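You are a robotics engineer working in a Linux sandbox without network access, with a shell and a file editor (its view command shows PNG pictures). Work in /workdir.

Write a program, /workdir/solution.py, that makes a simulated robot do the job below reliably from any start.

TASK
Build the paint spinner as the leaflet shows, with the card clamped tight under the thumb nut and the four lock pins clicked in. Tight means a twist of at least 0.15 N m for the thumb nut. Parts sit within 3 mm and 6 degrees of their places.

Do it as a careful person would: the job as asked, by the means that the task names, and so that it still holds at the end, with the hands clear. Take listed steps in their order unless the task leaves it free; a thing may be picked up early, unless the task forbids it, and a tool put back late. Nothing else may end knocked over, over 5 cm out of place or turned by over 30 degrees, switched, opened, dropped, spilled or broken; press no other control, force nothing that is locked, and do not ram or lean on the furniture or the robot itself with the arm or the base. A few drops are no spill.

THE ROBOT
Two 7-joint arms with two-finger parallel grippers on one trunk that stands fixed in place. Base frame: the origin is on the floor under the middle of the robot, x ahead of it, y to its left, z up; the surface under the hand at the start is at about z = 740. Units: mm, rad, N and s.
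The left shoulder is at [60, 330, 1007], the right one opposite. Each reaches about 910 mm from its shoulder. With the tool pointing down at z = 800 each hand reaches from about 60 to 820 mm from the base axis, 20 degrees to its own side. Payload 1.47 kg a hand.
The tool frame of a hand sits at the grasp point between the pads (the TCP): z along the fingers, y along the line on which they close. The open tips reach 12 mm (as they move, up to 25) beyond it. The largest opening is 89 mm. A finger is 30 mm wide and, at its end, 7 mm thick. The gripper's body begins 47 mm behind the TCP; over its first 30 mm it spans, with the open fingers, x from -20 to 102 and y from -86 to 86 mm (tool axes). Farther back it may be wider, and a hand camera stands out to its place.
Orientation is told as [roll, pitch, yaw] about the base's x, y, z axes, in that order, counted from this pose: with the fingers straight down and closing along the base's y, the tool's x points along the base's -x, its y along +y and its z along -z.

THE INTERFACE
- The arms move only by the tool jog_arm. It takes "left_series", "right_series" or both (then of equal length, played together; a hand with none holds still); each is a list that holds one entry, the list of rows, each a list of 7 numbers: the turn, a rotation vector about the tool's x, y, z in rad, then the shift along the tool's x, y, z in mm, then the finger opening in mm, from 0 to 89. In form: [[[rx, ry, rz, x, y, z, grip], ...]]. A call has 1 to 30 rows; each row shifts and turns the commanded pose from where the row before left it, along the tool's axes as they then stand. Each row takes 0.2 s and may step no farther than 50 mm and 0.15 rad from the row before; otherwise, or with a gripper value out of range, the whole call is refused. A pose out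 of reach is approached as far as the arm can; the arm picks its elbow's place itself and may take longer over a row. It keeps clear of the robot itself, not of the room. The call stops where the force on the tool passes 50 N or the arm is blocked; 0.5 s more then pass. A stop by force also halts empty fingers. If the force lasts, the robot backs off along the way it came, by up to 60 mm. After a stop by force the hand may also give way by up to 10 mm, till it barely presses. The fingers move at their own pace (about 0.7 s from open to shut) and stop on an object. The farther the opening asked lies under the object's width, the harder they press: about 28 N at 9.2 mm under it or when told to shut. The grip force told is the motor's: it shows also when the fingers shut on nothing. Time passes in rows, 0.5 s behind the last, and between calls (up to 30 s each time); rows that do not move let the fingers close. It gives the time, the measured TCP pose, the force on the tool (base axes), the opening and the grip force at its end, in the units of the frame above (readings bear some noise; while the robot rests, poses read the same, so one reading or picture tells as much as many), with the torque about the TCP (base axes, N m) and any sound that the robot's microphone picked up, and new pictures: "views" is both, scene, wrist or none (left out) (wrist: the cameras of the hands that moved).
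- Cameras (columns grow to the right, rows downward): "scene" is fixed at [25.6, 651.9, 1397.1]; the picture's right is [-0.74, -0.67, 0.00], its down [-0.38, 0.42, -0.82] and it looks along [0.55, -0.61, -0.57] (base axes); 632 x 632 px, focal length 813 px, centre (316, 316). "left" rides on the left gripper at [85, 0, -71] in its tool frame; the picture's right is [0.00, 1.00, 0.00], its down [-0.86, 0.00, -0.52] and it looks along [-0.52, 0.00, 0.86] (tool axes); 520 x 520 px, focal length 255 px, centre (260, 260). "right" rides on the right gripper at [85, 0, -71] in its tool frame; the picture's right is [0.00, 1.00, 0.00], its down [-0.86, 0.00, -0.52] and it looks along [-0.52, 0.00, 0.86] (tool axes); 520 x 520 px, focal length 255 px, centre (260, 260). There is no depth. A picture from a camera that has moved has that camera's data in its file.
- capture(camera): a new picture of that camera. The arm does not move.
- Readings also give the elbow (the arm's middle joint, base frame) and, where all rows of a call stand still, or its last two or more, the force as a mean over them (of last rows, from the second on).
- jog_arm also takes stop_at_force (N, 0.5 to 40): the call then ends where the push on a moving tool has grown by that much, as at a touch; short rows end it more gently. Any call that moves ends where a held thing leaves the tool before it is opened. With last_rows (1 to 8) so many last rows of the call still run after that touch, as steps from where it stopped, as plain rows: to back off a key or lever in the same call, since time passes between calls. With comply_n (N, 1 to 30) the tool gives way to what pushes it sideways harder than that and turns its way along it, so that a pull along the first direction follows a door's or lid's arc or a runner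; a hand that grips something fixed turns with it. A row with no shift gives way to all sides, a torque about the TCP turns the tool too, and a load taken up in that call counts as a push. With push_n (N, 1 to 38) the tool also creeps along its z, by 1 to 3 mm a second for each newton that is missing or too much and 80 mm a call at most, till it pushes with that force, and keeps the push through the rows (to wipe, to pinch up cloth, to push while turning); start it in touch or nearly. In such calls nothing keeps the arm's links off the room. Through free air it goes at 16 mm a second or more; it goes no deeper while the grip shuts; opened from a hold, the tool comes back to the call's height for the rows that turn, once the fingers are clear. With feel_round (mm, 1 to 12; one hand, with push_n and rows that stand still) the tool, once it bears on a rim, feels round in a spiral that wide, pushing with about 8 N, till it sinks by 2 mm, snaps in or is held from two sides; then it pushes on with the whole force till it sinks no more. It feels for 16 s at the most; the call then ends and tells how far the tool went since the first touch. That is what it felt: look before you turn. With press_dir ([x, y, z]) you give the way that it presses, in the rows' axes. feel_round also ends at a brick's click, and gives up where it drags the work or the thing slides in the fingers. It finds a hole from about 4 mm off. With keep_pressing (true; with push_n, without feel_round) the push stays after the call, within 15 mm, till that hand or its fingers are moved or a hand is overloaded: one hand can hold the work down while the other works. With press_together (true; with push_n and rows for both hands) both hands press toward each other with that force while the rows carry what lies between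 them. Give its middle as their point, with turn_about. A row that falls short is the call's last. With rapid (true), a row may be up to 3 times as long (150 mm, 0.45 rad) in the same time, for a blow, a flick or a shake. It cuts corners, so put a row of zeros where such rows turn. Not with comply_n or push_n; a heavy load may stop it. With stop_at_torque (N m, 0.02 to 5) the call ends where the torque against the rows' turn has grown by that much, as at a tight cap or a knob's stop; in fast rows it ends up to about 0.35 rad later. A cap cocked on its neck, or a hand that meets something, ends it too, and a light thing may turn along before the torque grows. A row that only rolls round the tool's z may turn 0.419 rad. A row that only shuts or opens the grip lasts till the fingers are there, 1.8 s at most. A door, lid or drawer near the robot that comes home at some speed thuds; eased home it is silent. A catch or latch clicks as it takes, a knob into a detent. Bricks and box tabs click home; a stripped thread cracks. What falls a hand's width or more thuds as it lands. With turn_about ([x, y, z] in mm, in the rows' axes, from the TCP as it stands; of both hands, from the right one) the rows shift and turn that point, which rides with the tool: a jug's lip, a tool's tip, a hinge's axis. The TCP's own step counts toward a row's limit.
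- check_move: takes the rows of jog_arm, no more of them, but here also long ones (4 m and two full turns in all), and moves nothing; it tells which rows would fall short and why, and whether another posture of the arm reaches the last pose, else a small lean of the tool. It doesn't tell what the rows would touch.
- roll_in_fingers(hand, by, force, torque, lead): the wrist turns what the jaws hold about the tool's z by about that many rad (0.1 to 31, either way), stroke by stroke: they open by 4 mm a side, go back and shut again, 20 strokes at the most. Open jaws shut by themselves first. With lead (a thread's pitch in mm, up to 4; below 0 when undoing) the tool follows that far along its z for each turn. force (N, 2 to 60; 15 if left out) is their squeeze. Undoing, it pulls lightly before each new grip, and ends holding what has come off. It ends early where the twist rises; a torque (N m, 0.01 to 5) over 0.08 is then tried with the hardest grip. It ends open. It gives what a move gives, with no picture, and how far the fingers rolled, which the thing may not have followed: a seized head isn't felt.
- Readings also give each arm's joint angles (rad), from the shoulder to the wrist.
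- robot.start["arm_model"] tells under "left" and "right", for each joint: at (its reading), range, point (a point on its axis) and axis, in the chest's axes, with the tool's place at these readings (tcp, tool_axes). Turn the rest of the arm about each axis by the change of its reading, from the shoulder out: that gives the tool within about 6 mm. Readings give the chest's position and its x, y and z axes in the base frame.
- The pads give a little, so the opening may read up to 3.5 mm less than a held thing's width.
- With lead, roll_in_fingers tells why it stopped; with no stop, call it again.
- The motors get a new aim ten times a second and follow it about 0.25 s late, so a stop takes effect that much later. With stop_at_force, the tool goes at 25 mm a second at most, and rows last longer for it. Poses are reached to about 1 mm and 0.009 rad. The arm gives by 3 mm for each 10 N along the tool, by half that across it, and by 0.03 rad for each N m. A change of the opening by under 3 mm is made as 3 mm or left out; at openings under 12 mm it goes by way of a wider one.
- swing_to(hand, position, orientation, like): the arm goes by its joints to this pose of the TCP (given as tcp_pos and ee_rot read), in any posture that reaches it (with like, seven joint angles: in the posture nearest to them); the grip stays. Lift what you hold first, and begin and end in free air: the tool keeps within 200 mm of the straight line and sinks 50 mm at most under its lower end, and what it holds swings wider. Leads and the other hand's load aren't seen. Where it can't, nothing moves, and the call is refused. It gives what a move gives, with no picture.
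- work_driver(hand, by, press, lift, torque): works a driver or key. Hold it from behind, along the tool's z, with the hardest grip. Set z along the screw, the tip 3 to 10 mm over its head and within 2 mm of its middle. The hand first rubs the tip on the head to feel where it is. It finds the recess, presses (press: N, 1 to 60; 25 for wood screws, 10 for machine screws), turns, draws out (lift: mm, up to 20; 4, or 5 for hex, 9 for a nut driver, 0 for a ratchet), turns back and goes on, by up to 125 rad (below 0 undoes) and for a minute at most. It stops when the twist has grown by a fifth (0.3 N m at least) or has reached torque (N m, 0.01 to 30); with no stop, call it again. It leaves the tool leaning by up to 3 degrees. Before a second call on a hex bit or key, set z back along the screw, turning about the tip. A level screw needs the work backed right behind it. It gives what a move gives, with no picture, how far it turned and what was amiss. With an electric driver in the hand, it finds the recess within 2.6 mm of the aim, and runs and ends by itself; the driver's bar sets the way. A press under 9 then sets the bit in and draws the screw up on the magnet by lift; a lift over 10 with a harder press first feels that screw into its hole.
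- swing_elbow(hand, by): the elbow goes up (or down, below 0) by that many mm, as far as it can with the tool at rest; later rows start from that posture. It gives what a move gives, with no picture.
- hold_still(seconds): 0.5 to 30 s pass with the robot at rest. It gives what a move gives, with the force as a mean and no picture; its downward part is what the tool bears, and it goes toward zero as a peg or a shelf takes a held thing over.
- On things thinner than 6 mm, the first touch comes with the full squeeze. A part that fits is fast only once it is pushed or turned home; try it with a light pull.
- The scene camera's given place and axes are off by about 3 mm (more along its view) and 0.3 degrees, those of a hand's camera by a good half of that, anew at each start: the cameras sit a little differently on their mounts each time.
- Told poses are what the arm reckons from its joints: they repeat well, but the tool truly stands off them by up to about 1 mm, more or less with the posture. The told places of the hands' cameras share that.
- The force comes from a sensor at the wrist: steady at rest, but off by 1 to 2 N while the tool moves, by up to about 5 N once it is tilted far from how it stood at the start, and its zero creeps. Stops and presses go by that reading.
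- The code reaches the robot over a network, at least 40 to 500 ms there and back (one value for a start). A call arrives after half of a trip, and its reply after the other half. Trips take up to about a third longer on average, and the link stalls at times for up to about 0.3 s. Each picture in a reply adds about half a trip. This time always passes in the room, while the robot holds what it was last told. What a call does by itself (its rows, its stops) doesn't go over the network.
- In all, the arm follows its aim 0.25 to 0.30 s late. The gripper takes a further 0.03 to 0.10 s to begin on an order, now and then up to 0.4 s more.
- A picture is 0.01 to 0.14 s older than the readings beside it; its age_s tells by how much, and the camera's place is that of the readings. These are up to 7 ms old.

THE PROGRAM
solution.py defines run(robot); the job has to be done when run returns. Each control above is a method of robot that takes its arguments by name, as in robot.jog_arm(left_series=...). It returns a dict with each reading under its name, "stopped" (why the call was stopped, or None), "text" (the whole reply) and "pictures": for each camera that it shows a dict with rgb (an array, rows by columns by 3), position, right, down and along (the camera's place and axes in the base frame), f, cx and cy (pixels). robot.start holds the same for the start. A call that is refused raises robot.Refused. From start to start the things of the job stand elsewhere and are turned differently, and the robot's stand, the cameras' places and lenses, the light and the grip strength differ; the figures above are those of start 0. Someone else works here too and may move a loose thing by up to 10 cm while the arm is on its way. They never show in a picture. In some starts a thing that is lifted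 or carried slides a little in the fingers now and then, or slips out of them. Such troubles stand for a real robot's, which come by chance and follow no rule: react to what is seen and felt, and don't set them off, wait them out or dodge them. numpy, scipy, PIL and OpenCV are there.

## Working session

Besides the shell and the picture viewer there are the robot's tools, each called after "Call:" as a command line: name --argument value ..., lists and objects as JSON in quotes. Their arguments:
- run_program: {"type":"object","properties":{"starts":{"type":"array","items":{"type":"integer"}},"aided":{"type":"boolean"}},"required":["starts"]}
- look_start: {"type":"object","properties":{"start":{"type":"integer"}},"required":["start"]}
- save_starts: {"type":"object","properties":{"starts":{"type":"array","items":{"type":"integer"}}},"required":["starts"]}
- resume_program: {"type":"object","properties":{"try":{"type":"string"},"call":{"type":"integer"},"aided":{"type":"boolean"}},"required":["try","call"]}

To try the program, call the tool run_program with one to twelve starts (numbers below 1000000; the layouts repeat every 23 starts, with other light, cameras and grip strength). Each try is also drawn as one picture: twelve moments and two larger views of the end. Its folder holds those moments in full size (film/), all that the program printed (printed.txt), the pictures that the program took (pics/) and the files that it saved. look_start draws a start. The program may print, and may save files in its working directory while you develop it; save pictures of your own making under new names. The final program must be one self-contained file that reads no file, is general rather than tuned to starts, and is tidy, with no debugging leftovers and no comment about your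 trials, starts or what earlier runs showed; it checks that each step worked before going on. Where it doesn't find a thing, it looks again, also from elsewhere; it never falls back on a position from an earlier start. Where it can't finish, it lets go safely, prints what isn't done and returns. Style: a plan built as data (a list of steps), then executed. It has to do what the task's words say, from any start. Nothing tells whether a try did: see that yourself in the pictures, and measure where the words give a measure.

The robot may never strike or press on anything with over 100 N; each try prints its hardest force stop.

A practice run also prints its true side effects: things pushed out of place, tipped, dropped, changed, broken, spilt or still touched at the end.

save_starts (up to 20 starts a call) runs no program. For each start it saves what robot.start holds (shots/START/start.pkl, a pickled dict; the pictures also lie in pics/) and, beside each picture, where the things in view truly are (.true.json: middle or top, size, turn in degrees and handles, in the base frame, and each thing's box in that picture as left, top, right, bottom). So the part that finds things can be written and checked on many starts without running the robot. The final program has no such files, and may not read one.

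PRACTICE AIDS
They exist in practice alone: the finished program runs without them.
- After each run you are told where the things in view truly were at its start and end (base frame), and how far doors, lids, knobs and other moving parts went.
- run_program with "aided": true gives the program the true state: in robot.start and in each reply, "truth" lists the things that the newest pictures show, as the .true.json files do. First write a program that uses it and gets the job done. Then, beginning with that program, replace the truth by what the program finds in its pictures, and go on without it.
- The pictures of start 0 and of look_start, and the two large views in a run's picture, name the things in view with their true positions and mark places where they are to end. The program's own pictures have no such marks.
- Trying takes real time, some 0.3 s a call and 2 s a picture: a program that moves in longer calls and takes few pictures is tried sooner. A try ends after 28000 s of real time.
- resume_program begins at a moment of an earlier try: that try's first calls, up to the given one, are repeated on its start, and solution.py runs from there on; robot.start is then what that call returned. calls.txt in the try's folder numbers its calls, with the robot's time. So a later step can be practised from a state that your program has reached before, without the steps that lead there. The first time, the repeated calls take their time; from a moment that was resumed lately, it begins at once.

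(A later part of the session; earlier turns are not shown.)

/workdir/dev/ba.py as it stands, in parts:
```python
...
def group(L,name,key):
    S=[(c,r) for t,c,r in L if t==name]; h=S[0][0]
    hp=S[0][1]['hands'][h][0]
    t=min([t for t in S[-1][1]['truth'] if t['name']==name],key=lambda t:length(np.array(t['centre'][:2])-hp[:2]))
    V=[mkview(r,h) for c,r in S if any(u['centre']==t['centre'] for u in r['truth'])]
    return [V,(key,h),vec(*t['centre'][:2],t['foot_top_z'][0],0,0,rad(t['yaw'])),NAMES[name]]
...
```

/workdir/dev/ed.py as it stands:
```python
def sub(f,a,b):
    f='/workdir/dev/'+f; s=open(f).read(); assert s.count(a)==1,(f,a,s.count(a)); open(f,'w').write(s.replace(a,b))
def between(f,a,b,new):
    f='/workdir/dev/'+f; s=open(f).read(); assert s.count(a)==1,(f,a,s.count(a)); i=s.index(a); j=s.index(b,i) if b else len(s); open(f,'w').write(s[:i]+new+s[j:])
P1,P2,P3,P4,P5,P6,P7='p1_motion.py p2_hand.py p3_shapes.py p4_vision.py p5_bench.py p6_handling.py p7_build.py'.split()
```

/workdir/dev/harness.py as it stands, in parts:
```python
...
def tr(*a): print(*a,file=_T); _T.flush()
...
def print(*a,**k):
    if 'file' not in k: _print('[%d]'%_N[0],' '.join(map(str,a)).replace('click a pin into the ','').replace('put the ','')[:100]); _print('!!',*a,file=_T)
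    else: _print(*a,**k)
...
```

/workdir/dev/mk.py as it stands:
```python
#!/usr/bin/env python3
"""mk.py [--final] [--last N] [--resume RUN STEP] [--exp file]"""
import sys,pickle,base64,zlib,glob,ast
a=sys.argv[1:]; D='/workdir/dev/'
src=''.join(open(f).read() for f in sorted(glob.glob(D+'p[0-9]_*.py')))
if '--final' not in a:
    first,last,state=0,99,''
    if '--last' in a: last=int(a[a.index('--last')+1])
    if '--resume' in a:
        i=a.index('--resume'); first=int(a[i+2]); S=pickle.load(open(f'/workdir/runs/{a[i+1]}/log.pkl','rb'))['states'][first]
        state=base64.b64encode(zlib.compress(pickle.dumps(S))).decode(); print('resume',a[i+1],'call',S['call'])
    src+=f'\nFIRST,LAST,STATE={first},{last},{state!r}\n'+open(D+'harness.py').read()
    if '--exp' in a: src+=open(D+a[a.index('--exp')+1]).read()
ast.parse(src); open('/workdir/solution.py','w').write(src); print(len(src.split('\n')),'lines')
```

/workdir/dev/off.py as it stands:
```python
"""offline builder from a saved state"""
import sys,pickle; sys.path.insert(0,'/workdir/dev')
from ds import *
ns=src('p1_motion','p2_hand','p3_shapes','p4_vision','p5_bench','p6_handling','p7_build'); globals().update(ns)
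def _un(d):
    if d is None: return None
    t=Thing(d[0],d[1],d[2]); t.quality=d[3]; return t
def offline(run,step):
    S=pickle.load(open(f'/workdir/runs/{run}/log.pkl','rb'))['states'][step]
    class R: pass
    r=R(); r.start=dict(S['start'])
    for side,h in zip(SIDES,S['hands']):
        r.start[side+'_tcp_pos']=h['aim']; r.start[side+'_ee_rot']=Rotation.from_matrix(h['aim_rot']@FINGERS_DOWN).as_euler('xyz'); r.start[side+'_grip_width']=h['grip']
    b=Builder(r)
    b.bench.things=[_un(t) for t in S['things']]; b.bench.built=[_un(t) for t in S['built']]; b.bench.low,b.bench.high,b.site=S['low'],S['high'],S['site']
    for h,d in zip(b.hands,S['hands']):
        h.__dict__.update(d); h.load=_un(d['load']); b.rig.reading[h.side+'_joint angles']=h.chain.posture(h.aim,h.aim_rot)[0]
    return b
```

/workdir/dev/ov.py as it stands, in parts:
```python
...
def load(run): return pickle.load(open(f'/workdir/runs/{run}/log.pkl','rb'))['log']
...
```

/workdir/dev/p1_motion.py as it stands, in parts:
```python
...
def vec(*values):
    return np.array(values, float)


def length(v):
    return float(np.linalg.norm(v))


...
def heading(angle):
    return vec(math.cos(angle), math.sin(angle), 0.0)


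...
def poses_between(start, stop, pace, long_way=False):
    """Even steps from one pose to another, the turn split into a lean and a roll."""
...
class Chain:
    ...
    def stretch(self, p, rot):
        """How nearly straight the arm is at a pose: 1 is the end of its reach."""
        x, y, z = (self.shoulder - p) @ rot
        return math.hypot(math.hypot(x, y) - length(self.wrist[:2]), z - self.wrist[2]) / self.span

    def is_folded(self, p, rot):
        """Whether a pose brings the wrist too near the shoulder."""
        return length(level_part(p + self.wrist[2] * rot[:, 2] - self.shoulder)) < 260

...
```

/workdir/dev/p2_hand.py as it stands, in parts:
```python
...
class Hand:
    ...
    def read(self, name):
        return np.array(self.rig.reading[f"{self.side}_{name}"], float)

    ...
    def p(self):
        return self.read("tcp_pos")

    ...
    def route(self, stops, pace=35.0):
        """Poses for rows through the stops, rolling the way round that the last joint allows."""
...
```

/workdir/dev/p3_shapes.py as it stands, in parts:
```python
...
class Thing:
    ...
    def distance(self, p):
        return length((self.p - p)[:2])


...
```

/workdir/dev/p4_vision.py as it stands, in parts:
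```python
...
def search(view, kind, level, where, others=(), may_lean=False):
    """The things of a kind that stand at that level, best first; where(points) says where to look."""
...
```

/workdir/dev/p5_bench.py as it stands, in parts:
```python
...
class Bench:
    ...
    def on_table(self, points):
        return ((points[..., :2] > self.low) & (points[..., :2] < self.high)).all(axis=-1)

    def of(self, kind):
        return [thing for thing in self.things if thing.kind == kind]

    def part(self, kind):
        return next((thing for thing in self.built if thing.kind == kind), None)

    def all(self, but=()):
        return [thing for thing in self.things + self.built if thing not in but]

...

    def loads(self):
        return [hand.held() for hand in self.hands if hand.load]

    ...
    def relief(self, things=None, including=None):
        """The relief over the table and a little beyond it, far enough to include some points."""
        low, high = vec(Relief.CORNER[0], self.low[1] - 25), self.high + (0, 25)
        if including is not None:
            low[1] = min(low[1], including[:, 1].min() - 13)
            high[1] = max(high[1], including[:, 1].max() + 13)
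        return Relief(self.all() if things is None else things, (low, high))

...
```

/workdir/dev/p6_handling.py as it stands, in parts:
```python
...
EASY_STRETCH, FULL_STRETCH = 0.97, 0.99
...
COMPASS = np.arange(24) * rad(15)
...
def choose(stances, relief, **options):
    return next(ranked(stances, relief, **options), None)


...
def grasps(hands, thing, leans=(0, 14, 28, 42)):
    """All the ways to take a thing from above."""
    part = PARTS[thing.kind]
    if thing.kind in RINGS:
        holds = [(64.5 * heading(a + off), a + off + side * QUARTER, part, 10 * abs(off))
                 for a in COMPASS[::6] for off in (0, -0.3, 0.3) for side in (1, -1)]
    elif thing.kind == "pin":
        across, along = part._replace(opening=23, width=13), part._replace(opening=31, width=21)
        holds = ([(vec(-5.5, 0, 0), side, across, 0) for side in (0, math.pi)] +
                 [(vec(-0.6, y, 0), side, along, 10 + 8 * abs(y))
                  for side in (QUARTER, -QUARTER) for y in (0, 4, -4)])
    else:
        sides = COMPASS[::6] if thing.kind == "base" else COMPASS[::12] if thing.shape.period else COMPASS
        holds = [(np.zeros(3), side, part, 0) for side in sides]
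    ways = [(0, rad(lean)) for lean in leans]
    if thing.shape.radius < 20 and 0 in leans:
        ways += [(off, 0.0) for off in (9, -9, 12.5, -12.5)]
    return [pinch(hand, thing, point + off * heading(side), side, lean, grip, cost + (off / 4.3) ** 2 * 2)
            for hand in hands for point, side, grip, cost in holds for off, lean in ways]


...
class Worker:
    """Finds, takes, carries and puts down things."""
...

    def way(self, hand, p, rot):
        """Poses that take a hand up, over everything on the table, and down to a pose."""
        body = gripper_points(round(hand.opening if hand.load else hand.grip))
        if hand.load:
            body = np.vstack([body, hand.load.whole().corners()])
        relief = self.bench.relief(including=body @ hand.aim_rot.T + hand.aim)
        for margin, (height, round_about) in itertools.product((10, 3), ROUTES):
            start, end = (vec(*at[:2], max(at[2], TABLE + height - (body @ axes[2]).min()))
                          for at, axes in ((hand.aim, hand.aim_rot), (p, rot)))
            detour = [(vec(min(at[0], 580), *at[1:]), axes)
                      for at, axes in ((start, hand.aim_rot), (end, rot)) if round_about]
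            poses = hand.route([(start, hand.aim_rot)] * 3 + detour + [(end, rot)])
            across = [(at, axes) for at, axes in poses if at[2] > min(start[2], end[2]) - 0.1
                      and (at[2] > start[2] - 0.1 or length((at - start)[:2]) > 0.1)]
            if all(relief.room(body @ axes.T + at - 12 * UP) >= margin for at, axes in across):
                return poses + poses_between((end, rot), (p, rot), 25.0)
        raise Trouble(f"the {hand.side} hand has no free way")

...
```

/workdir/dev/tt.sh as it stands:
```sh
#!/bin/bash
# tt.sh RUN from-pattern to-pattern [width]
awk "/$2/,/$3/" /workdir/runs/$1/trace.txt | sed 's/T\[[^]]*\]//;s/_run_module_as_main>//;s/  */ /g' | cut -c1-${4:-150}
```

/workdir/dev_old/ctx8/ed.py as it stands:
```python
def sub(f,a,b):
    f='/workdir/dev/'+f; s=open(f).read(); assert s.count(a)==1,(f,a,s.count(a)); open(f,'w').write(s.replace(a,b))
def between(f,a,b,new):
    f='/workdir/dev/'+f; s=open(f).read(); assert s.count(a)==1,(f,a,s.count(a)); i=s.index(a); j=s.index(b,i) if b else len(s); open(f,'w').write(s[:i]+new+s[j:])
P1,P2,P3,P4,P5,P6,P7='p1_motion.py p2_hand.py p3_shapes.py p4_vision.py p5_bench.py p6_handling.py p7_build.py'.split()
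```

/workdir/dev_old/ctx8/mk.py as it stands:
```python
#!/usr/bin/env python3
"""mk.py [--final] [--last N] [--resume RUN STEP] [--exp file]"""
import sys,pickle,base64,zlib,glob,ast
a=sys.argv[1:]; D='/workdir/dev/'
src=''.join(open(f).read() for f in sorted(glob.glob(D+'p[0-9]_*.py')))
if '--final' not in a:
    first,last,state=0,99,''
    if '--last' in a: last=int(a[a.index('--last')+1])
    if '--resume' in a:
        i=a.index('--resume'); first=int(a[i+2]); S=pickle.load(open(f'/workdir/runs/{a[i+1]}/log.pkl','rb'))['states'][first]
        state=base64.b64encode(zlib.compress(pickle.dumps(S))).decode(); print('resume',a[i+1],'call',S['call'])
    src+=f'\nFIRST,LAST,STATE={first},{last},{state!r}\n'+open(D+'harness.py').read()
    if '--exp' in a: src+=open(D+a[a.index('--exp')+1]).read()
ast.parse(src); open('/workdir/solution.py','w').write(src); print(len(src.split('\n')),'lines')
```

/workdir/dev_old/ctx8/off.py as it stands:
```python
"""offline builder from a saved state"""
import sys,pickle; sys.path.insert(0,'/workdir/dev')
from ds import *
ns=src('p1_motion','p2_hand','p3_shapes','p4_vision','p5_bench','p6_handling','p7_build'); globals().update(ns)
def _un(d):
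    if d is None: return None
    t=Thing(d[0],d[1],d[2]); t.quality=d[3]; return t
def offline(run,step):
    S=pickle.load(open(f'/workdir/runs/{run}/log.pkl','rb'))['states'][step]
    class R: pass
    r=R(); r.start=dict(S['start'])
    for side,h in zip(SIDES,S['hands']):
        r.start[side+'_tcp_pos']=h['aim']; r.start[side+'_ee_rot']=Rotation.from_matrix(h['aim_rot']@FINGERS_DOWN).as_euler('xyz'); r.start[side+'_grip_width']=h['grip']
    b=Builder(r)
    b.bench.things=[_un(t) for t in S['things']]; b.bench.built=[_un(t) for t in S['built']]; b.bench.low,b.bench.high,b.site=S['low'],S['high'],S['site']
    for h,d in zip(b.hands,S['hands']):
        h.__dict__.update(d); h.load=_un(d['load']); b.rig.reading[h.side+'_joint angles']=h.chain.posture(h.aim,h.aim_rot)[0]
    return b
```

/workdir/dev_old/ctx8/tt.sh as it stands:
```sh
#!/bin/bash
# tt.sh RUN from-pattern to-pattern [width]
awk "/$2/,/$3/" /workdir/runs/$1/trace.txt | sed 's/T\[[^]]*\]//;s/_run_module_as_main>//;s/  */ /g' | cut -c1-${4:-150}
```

```bash
cd /workdir/dev; cat > _e.py <<'E'
from ed import *
sub(P6,'''cost + (off / 4.3) ** 2 * 2)''','''cost + off ** 2 / 9)''')
E
python3 _e.py; cd ..; cat > dev/t_off.py <<'E'
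from off import *
b=offline('050_start14',4)
t=b.bench.of('bearing')[0]
for xy in ((631,71),(646,72),(646,74),(646,76),(646,78),(572,-1),(720,-1),(646,-75)):
    t.p=vec(*xy,740); s=choose(grasps(b.hands,t),b.bench.relief(b.bench.all([t])))
    print(xy,round(t.distance(b.bench.part('tub').p),1),s and (s.hand.side,s.p.round(),s.cost))
E
cd dev; python3 t_off.py; cd ..; dev/tt.sh 050_start16 "fake far right" "end 11" 170 | sed -n 1,75p
```

```text
(631, 71) 73.0 None
(646, 72) 72.5 None
(646, 74) 74.5 ('left', array([646.,  86., 767.]), 17.36111111111111)
(646, 76) 76.5 ('left', array([646.,  85., 767.]), 9.0)
(646, 78) 78.5 ('left', array([646.,  90., 767.]), 17.36111111111111)
(572, -1) 73.8 None
(720, -1) 74.3 None
(646, -75) 74.5 ('right', array([646., -88., 767.]), 17.36111111111111)
== STEP 11 fake far right (call 395)
 396 629s l travel>_follow2>follow p[501.9 459.3 800.4] w18.3 F[ 0.4 -0.3 -0.5] q[-0.2 0.2 -0.1 2.3 0. 0.6 -1.2] 
 look #75 call 398 left q[-0.17 0.24 -0.12 2.27 0.04 0.63 -1.15]
 fit measure pin p[514.09 446.92 746.6 ] moved [0.61 0.31 0. ] turned 0.7 tilt 0.0 q1.00 err [-0.5 0.4 -0.4] tilt90 dyaw 0.1
 fit measure pin p[514.09 446.92 746.6 ] moved [ 0.2 -0.08 0. ] turned 0.6 tilt 0.0 q1.00 err [-0.5 0.4 -0.4] tilt90 dyaw 0.1
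 fit lies_otherwise standing pin p[517.26 443.18 740. ] moved [ 0.33 -0.59 0. ] turned 0.0 tilt 0.0 q0.66
 399 632s l take_for>take>settle p[503.2 459.1 798.2] w18.3 F[ 0.7 -0.4 -0.5] q[-0.2 0.2 -0.1 2.3 0. 0.6 -1.2] 
 400 634s l fetch_pin>take_for>take p[503. 459.1 768.9] w18.3 F[ 0.5 -0.2 -0.1] q[-0.2 0.3 -0.1 2.3 0.1 0.5 -1.2] 
 401 634s l take_for>take>settle p[503.2 459.4 768.2] w18.3 F[ 0.5 -0.4 -0.2] q[-0.2 0.3 -0.1 2.3 0.1 0.5 -1.2] 
 402 636s l take_for>take>set_grip p[503.2 459.4 768.1] w5.5 F[ 0.5 -0.1 -0.3] q[-0.2 0.3 -0.1 2.3 0.1 0.5 -1.2] 
 look #76 call 404 left q[-0.17 0.33 -0.1 2.28 0.06 0.54 -1.18]
 fit note_load pin p[514.19 446.84 746.6 ] moved [ 0.11 -0.08 -0. ] turned 0.0 tilt 0.0 q0.97 err [-0.4 0.4 -0.4] tilt90 dyaw -68.9
 405 639s l take_for>take>shift p[503.8 459.4 790.2] w5.5 F[ 0.4 -0.3 -0.6] q[-0.2 0.3 -0.1 2.3 0. 0.6 -1.2] 
 406 642s l travel>_follow2>follow p[453.1 226.8 868.6] w5.5 F[ 0.2 -0.4 -0.9] q[-0.2 0. 0.1 2.4 0.9 1. -2.3] 
 look #77 call 408 left q[-0.24 0.03 0.14 2.43 0.94 1.03 -2.32]
 fit <genexpr> pin p[452.97 199.42 865. ] moved [-0. 0. -0.13] turned 0.0 tilt 44.6 q1.00 err [-0. -0. -0.5] tilt45 dyaw 0.2
 fit <genexpr> pin p[452.97 199.42 864.8 ] moved [-0. -0. 2.68] turned 0.0 tilt 44.6 q1.00 err [-0. -0. -0.7] tilt45 dyaw 0.2
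 fit <genexpr> pin p[452.97 199.41 864.56] moved [ 0. -0. 5.43] turned 0.0 tilt 44.6 q1.00 err [-0. -0. -1.] tilt45 dyaw 0.2
 fit <genexpr> pin p[452.98 199.41 864.16] moved [ 0.01 -0.01 8.03] turned 0.0 tilt 44.6 q1.00 err [-0. -0.1 -1.4] tilt45 dyaw 0.2
 409 648s r travel>_follow2>follow p[403.6 87.6 916.6] w26.1 F[-0.5 -0.1 -0.3] q[-0.1 0.1 0.9 2.3 1. 0.5 -0. ] 
 410 650s r travel>_follow2>follow p[390.2 154.1 909.9] w26.1 F[-0.3 -0.3 -0.8] q[ 0. 0.3 0.9 2.2 1. 0.3 -0.1] 
 411 651s r travel>_follow2>follow p[389.9 154.5 910.2] w26.1 F[-0.5 0.1 -0.6] q[ 0. 0.3 0.9 2.2 1. 0.3 -0.1] 
 look #78 call 413 right q[ 0.03 0.33 0.94 2.17 1.04 0.27 -0.09]
 414 654s r fake>pass_pin p[460.5 162.3 903.4] w26.1 F[-0.6 0.3 -0.4] q[0.1 0.5 0.8 2. 0.8 0.3 0. ] 
 look #79 call 416 right q[0.12 0.48 0.76 1.98 0.82 0.34 0.01]
 fit pass_pin pin p[452.33 199.83 866.5 ] moved [-0.64 0.42 1.37] turned 0.1 tilt 44.6 q0.63 err [-0.7 0.4 1. ] tilt45 dyaw 0.1
 417 657s r fake>pass_pin p[459.5 172.2 895.2] w26.1 F[-0.4 -0.1 -0.6] q[0.2 0.5 0.7 2. 0.8 0.3 0. ] 
 418 658s r fake>pass_pin p[459.5 180. 886.6] w26.1 F[-0.6 -0.1 -0.5] q[0.2 0.6 0.7 1.9 0.8 0.3 0. ] 
 419 659s r fake>pass_pin>settle p[460.1 180.6 886.6] w26.1 F[-0.4 -0.2 -0.6] q[0.2 0.5 0.7 1.9 0.8 0.3 0. ] 
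 420 660s r fake>pass_pin>set_grip p[459.8 180.5 886.4] w13.9 F[-0.4 -0.6 -0.6] q[0.2 0.5 0.7 1.9 0.8 0.3 0. ] 
 421 662s l pass_pin>let_go>set_grip p[453. 226.6 868.9] w15.9 F[ 0.3 0. -0.6] q[-0.2 0. 0.1 2.4 0.9 1. -2.3] 
 422 663s l pass_pin>let_go>shift p[452.7 254.5 897.7] w15.9 F[ 0.2 -0.4 -0.8] q[-0.3 -0. 0.1 2.4 0.9 1.1 -2.3] 
 look #80 call 424 right q[0.19 0.55 0.73 1.94 0.79 0.28 0.02]
 fit note_load pin p[453.12 200. 866.67] moved [0.79 0.17 0.17] turned 0.0 tilt 44.6 q0.91 err [0.1 0.5 1.1] tilt45 dyaw 0.1
 425 670s l travel>_follow2>follow p[500.4 419.2 961.7] w15.9 F[ 0.4 -0.3 -0.5] q[-0.4 -0.1 0.2 2.1 0. 1.1 -0.2] 
 426 673s r fake>travel>_follow2 p[687.4 -61.4 878.7] w25.5 F[-0.3 0.1 -0.2] q[ 0.4 0.9 -0.1 1. 0.1 1.3 1.2] 
 427 674s r travel>_follow2>shift p[687.9 -61.1 903.2] w0.0 F[-0.4 -0.1 -0.5] q[ 0.4 0.9 -0.1 1. 0.1 1.3 1.2] 
 428 675s r travel>_follow2>set_grip p[687.8 -61. 902.9] w0.0 F[-0.4 -0.1 -0.4] q[ 0.4 0.9 -0.1 1. 0.1 1.3 1.2] 
!! fake far right: INDUCED pin row 13/14 at [688. -61. 903.]
 429 678s r travel>_follow2>follow p[659.8 -55.8 950.8] w0.0 F[-0.3 -0.1 -0.3] q[ 0.5 0.4 -0. 1.6 -0.2 0.8 0.6] 
 look #81 call 431 right q[ 0.47 0.44 -0.01 1.61 -0.22 0.79 0.6 ]
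 432 684s r travel>_follow2>follow p[ 499.3 -419.6 961.1] w0.0 F[-0.3 0. -0.3] q[ 0. -0.1 -0.2 2.1 -0. 1.1 -0.2] 
 433 688s l travel>_follow2>follow p[689. 248.9 796.5] w18.8 F[ 0.7 -0.3 -0.6] q[ 0. 0.8 0.1 1.5 -0.1 0.9 0.9] 
 look #82 call 435 left q[ 0.02 0.75 0.14 1.47 -0.12 0.93 0.94]
 fit measure pin p[701.42 259.69 746.6 ] moved [ 0.45 -0.24 0. ] turned 0.1 tilt 0.0 q0.64 err [-4.1 -2.9 -4.4] tilt180 dyaw -95.4
 fit measure pin p[701.41 259.69 746.6 ] moved [0.08 0.15 0. ] turned 0.1 tilt 0.0 q0.62 err [-4.1 -2.9 -4.4] tilt180 dyaw -95.4
 fit lies_otherwise standing pin p[704.85 263.15 740. ] moved [-0.09 0.19 0. ] turned 0.0 tilt 0.0 q0.98
!! fake far right: the pin does not lie as it seemed
 436 692s l travel>_follow2>follow p[685.8 268.5 823.2] w15.9 F[ 0.6 -1.6 -0.3] q[-0.4 0.6 0.5 1.9 0. 0.4 -0.2] 
 437 694s l travel>_follow2>follow p[684.5 274.2 823.1] w15.9 F[ 0.3 -0.7 -0.3] q[-0.6 0.6 0.7 1.9 0. 0.3 -0.5] 
 438 695s l travel>_follow2>follow p[683.5 279.7 823.9] w15.9 F[-0.2 -0.7 -0.2] q[-0.8 0.7 0.8 2. -0. 0.2 -0.7] 
 439 696s l travel>_follow2>follow p[684. 280.8 823.3] w15.9 F[ 0.5 -0.7 -0.3] q[-0.5 0.6 0.5 2. 0.6 0.3 -1.2] left hand out of reach, approached as far as the arm can: r
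 440 698s l travel>_follow2>follow p[682.7 284.5 824.2] w15.9 F[ 0.4 -1. -0.1] q[-0.7 0.7 0.8 2. 0.7 0.2 -1.6] 
 441 699s l travel>_follow2>follow p[682.8 285.6 824.1] w15.9 F[ 0.3 -1.2 -0.2] q[-0.4 0.5 0.4 1.9 1.1 0.4 -1.8] left hand out of reach, approached as far as the arm can:
 442 700s l travel>_follow2>follow p[683.6 285.6 810.6] w15.9 F[ 0.3 -1. -0.3] q[-0.4 0.6 0.4 1.9 1.1 0.3 -1.9] 
 look #83 call 444 left q[-0.37 0.58 0.41 1.94 1.12 0.35 -1.87]
 fit measure standing pin p[705.5 263.43 740. ] moved [0.65 0.28 0. ] turned 0.0 tilt 0.0 q1.00
 fit measure standing pin p[705.47 263.4 740. ] moved [ 0.13 -0.22 0. ] turned 0.0 tilt 0.0 q0.96
 fit lies_otherwise pin p[707.65 268.19 746.6 ] moved [-0.73 -0.04 0. ] turned 3.4 tilt 0.0 q0.47 err [ 1.4 4.6 -4.4] tilt180 dyaw 105.4
 445 704s l recover>take p[701.7 267.7 781.9] w15.9 F[ 0.3 -0.6 -0.6] q[-0.3 0.7 0.4 1.8 1.1 0.3 -1.9] 
 446 705s l recover>take>set_grip p[701.7 267.7 781.9] w5.5 F[ 0.2 -0.5 -0.7] q[-0.3 0.7 0.4 1.8 1.1 0.3 -1.9] 
 look #84 call 448 left q[-0.33 0.7 0.42 1.85 1.12 0.29 -1.88]
 fit note_load standing pin p[705.73 263.67 740. ] moved [0. 0. 0.] turned 0.0 tilt 0.0 q0.00
 449 708s l recover>take>shift p[701.1 267.6 803.7] w5.5 F[ 0.2 -0.6 -0.6] q[-0.3 0.6 0.4 1.9 1.1 0.3 -1.8] 
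 450 710s l travel>_follow2>follow p[701.2 267.8 811.7] w5.5 F[ 0.4 -0.7 -0.6] q[-0.3 0.6 0.4 1.9 1.1 0.3 -1.8] 
 451 711s l travel>_follow2>follow p[702.3 270.1 811.5] w5.5 F[ 0.1 -0.6 -0.5] q[-0.3 0.6 0.3 1.9 1. 0.4 -1.6] 
 452 716s l travel>_follow2>follow p[707.5 299.4 777.6] w5.5 F[ 0.3 -0.4 -0.8] q[ 0.1 0.9 -0.3 1.3 0.7 1.1 1.1] 
 453 718s l recover>lay_down>shift p[708.4 299.8 772. ] w5.5 F[ 0. -0.2 -0.2] q[ 0.1 0.9 -0.3 1.3 0.7 1.1 1.1] 
 454 719s l lay_down>let_go>set_grip p[708.3 299.8 771.9] w15.9 F[ 0.1 -0.1 -0.2] q[ 0.1 0.9 -0.3 1.3 0.7 1.1 1.1] 
 455 721s l lay_down>let_go>shift p[708.5 314.3 808.9] w15.9 F[ 0.3 -0.4 -0.7] q[ 0.1 0.8 -0.3 1.3 0.7 1.2 1.2] 
 456 725s l travel>_follow2>follow p[660.9 265.1 950.2] w15.9 F[ 0.5 -0.6 -0.3] q[ 0.4 0.3 -0.3 1.9 0.1 0.7 0.1] 
 look #85 call 458 left q[ 0.4 0.25 -0.3 1.91 0.06 0.65 0.08]
 459 731s l travel>_follow2>follow p[707.1 297.3 798. ] w18.8 F[ 0.4 -0.5 -0.4] q[ 0. 0.8 0. 1.4 -0. 1. -1.5] 
 look #86 call 461 left q[ 0.03 0.8 0.03 1.38 -0.02 0.97 -1.51]
 fit measure pin p[706.78 280.38 746.6 ] moved [0.18 0.71 0. ] turned 0.5 tilt 0.0 q1.00 err [-0.2 0.7 -0.4] tilt90 dyaw 90.1
```

```bash
cd /workdir; cat > dev/t_slips.py <<'E'
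import glob,re,sys
seen={}
for f in sorted(glob.glob('runs/0*/trace.txt')):
    run=f.split('/')[1]; n=int(run[:3]); s=int(run.split('start')[1].split('_')[0])
    L=open(f).read().split('\n')
    if not L or not L[0].startswith('== STEP 0'): continue
    holds=0; kind=None; out=[]; last=''
    for l in L:
        m=re.search(r'fit note_load (\w+)',l)
        if m and (not last.startswith('     fit note_load')): holds+=1; kind=m.group(1)
        if 'take_card>set_grip' in l: holds+=1; kind='card'
        if l.startswith('!!') and ('left the tool' in l or 'slipped' in l):
            m=re.search(r'row (\d+)',l); out.append(f'{holds}:{kind}:r{m.group(1) if m else "-"}')
        last=l
    if holds>=7: seen.setdefault(s,[]).append((n,holds,out))
for s in sorted(seen): print(s,' | '.join(f'{n} /{h} {" ".join(o)}' for n,h,o in seen[s]))
E
python3 dev/t_slips.py
```

```text
1 31 /14  | 33 /19 
3 36 /15 
4 31 /19 
6 31 /17 
7 31 /16  | 33 /18  | 35 /17 
8 31 /13  | 36 /19 
9 33 /18 13:pin:r10
10 31 /15  | 33 /20 5:platter:r- 6:platter:r1
11 31 /15 
12 35 /18 
13 33 /15 
14 33 /18 8:collar:r5 12:pin:r11
15 33 /18 2:tub:r9 5:platter:r4 14:pin:r27
16 35 /16  | 50 /35 5:tub:r- 5:tub:r1 21:pin:r- 28:pin:r15
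17 36 /8 
18 35 /17 
19 36 /12 
20 35 /16  | 50 /35 5:bearing:r- 21:pin:r10 23:pin:r11 27:pin:r15
21 36 /16 
23 43 /17 
24 38 /7  | 47 /19 19:pin:r9
25 43 /15 
26 43 /16 1:base:r-
27 38 /18 
29 43 /17 
30 47 /17 6:nut:r5
31 38 /17 4:bearing:r7
32 38 /11 1:base:r7 4:bearing:r8 5:platter:r11 11:platter:r9 | 43 /17 
33 43 /16 
34 43 /7 
35 43 /17 
36 43 /15 
37 38 /16 
38 38 /16 
39 47 /16 
40 38 /20 9:pin:r4
41 47 /17 
42 38 /18 
43 47 /20 4:platter:r- 5:platter:r5 8:nut:r- 11:pin:r16 14:pin:r14
44 47 /17 1:base:r4
45 38 /16 
48 47 /16 
51 47 /15 
55 47 /17 4:platter:r-
57 47 /15 3:bearing:r7 15:pin:r13
60 47 /16 
61 47 /16 
62 49 /17 4:bearing:r8
63 49 /7 4:bearing:r16 5:platter:r-
64 49 /17 
65 49 /18 
66 49 /16 
67 49 /9 9:tub:r- 9:tub:r1
69 49 /17 
70 49 /20 
71 49 /16 
73 49 /18 
```

```bash
cd /workdir; grep -n "def poses_between" -A22 dev/p1_motion.py; grep -n "def stretch" -A22 dev/p1_motion.py; sed -n 1,30p dev/p1_motion.py
```

```text
96:def poses_between(start, stop, pace, long_way=False):
97-    """Even steps from one pose to another, the turn split into a lean and a roll."""
98-    (p0, rot0), (p1, rot1) = start, stop
99-    lean = rotvec_of(turn_between(rot0[:, 2], rot1[:, 2]))
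100-    roll = rotvec_of((turn(lean) @ rot0).T @ rot1)[2]
101-    roll -= long_way * math.copysign(2 * math.pi, roll)
102-    count = max(1, math.ceil(max(length(p1 - p0) / pace, math.hypot(length(lean), roll) / 0.13)))
103-    return [(p0 + (p1 - p0) * t, turn(lean * t) @ rot0 @ spin(roll * t))
104-            for t in np.arange(1, count + 1) / count]
105-
106-
107-def tool_axes(camera_side, lean=0.0, lean_to=None):
108-    """Fingers down with the camera toward camera_side, then leant to point toward lean_to."""
109-    toward = heading(camera_side if lean_to is None else lean_to)
110-    return turn(np.cross(toward, UP) * lean) @ spin(camera_side + math.pi) @ FINGERS_DOWN
111-
112-
113-def flat_axes(toward, dip, camera_sign):
114-    """Fingers pointing toward a heading, dipped, one above the other; the camera to one side."""
115-    return tool_axes(toward + camera_sign * QUARTER, QUARTER - dip, toward)
116-
117-
118-def tip_reach(opening):
139:    def stretch(self, p, rot):
140-        """How nearly straight the arm is at a pose: 1 is the end of its reach."""
141-        x, y, z = (self.shoulder - p) @ rot
142-        return math.hypot(math.hypot(x, y) - length(self.wrist[:2]), z - self.wrist[2]) / self.span
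143-
144-    def is_folded(self, p, rot):
145-        """Whether a pose brings the wrist too near the shoulder."""
146-        return length(level_part(p + self.wrist[2] * rot[:, 2] - self.shoulder)) < 260
147-
148-    def forward(self, q):
149-        rot, shift = np.eye(3), np.zeros(3)
150-        points, axes = np.empty((7, 3)), np.empty((7, 3))
151-        for i in range(7):
152-            points[i], axes[i] = rot @ self.points[i] + shift, rot @ self.axes[i]
153-            rot = turn(axes[i] * (q[i] - self.zero[i])) @ rot
154-            shift = points[i] - rot @ self.points[i]
155-        return rot @ self.tcp + shift, rot @ self.tool, points, axes
156-
157-    def solve(self, q, p, rot, rounds=12, tidy=0.0):
158-        """Joint angles near q for a pose, and by how many mm they miss it."""
159-        q = np.array(q, float)
160-        for _ in range(rounds):
161-            at, axes_now, points, axes = self.forward(q)
"""Builds the paint spinner with two arms.

The hand cameras find each part by fitting its shape to its colour. PLAN, at the end, lists the
steps; each one checks its result by sight or by touch and is tried again if it did not work.
Units: mm, rad, N and s, in the base frame.
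"""
import contextlib
import copy
import functools
import itertools
import math
from collections import namedtuple

import cv2
import numpy as np
from scipy.spatial.transform import Rotation

rad = math.radians
UP = np.array([0.0, 0.0, 1.0])
FINGERS_DOWN = np.diag([-1.0, 1.0, -1.0])
QUARTER = math.pi / 2
SIDES = ("left", "right")
WIDE_OPEN = 89.0
TABLE = 740.0


class Trouble(Exception):
    """A step did not work."""
```

```bash
cd /workdir/dev; cat > _e.py <<'E'
from ed import *
sub(P6,'''    def way(self, hand, p, rot):
''','''    def bypass(self, hand, start, end):
        """The stop, if one is needed, that takes a load round what it must not fall on."""
        spared = self.bench.spared_by(hand.load) if hand.load else []

        def cost(stops):
            poses = [start, *stops, end]
            path = [at + axes @ hand.load.p for leg in zip(poses, poses[1:])
                    for at, axes in poses_between(*leg, 15.0)]
            return len(path) + sum(np.clip(110 - thing.distance(at), 0, 30) / 3
                                   for thing in spared for at in path)

        if not spared or length((end[0] - start[0])[:2]) < 60:
            return []
        z, farthest = max(start[0][2], end[0][2]), max(start[0][0], end[0][0], 600)
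        offset, choices = end[1] @ hand.load.p, [[]]
        for thing, radius, angle in itertools.product(spared, (125, 170, 220), COMPASS):
            at = vec(*(thing.p + radius * heading(angle) - offset)[:2], z)
            if (self.bench.on_table(at + offset - 40) and self.bench.on_table(at + offset + 40)
                    and at[0] < farthest and hand.outward * at[1] > -150
                    and hand.chain.stretch(at, end[1]) < EASY_STRETCH
                    and not hand.chain.is_folded(at, end[1])):
                choices.append([(at, end[1])])
        return min(choices, key=lambda stops: cost(stops) + 10 * len(stops))

    def way(self, hand, p, rot):
''')
sub(P6,'''            detour = [(vec(min(at[0], 580), *at[1:]), axes)
                      for at, axes in ((start, hand.aim_rot), (end, rot)) if round_about]
            poses = hand.route([(start, hand.aim_rot)] * 3 + detour + [(end, rot)])
''','''            ends = (start, hand.aim_rot), (end, rot)
            stops = ([(vec(min(at[0], 580), *at[1:]), axes) for at, axes in ends] if round_about
                     else self.bypass(hand, *ends))
            poses = hand.route([ends[0]] * 3 + stops + [ends[1]])
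''')
sub(P5,'''    def loads(self):
''','''    def spared_by(self, load):
        """What a load is not to pass over: a large one the loose card, a pin the open spinner."""
        if load.shape.radius > 20:
            return self.of("card")
        return [thing for thing in self.built if thing.kind == "collar"]

    def loads(self):
''')
E
python3 _e.py; cat > x_via.py <<'E'
_bypass=Worker.bypass
def _bypass2(s,hand,a,b):
    r=_bypass(s,hand,a,b)
    if r: tr('   bypass',hand.load.kind,np.round(a[0]),np.round(r[0][0]),np.round(b[0]),'round',np.round(s.bench.spared_by(hand.load)[0].p))
    return r
Worker.bypass=_bypass2
E
cat x_via.py >> harness.py; rm x_via.py; cd ..; python3 dev/mk.py --exp x_drop.py
```

```text
2384 lines
```

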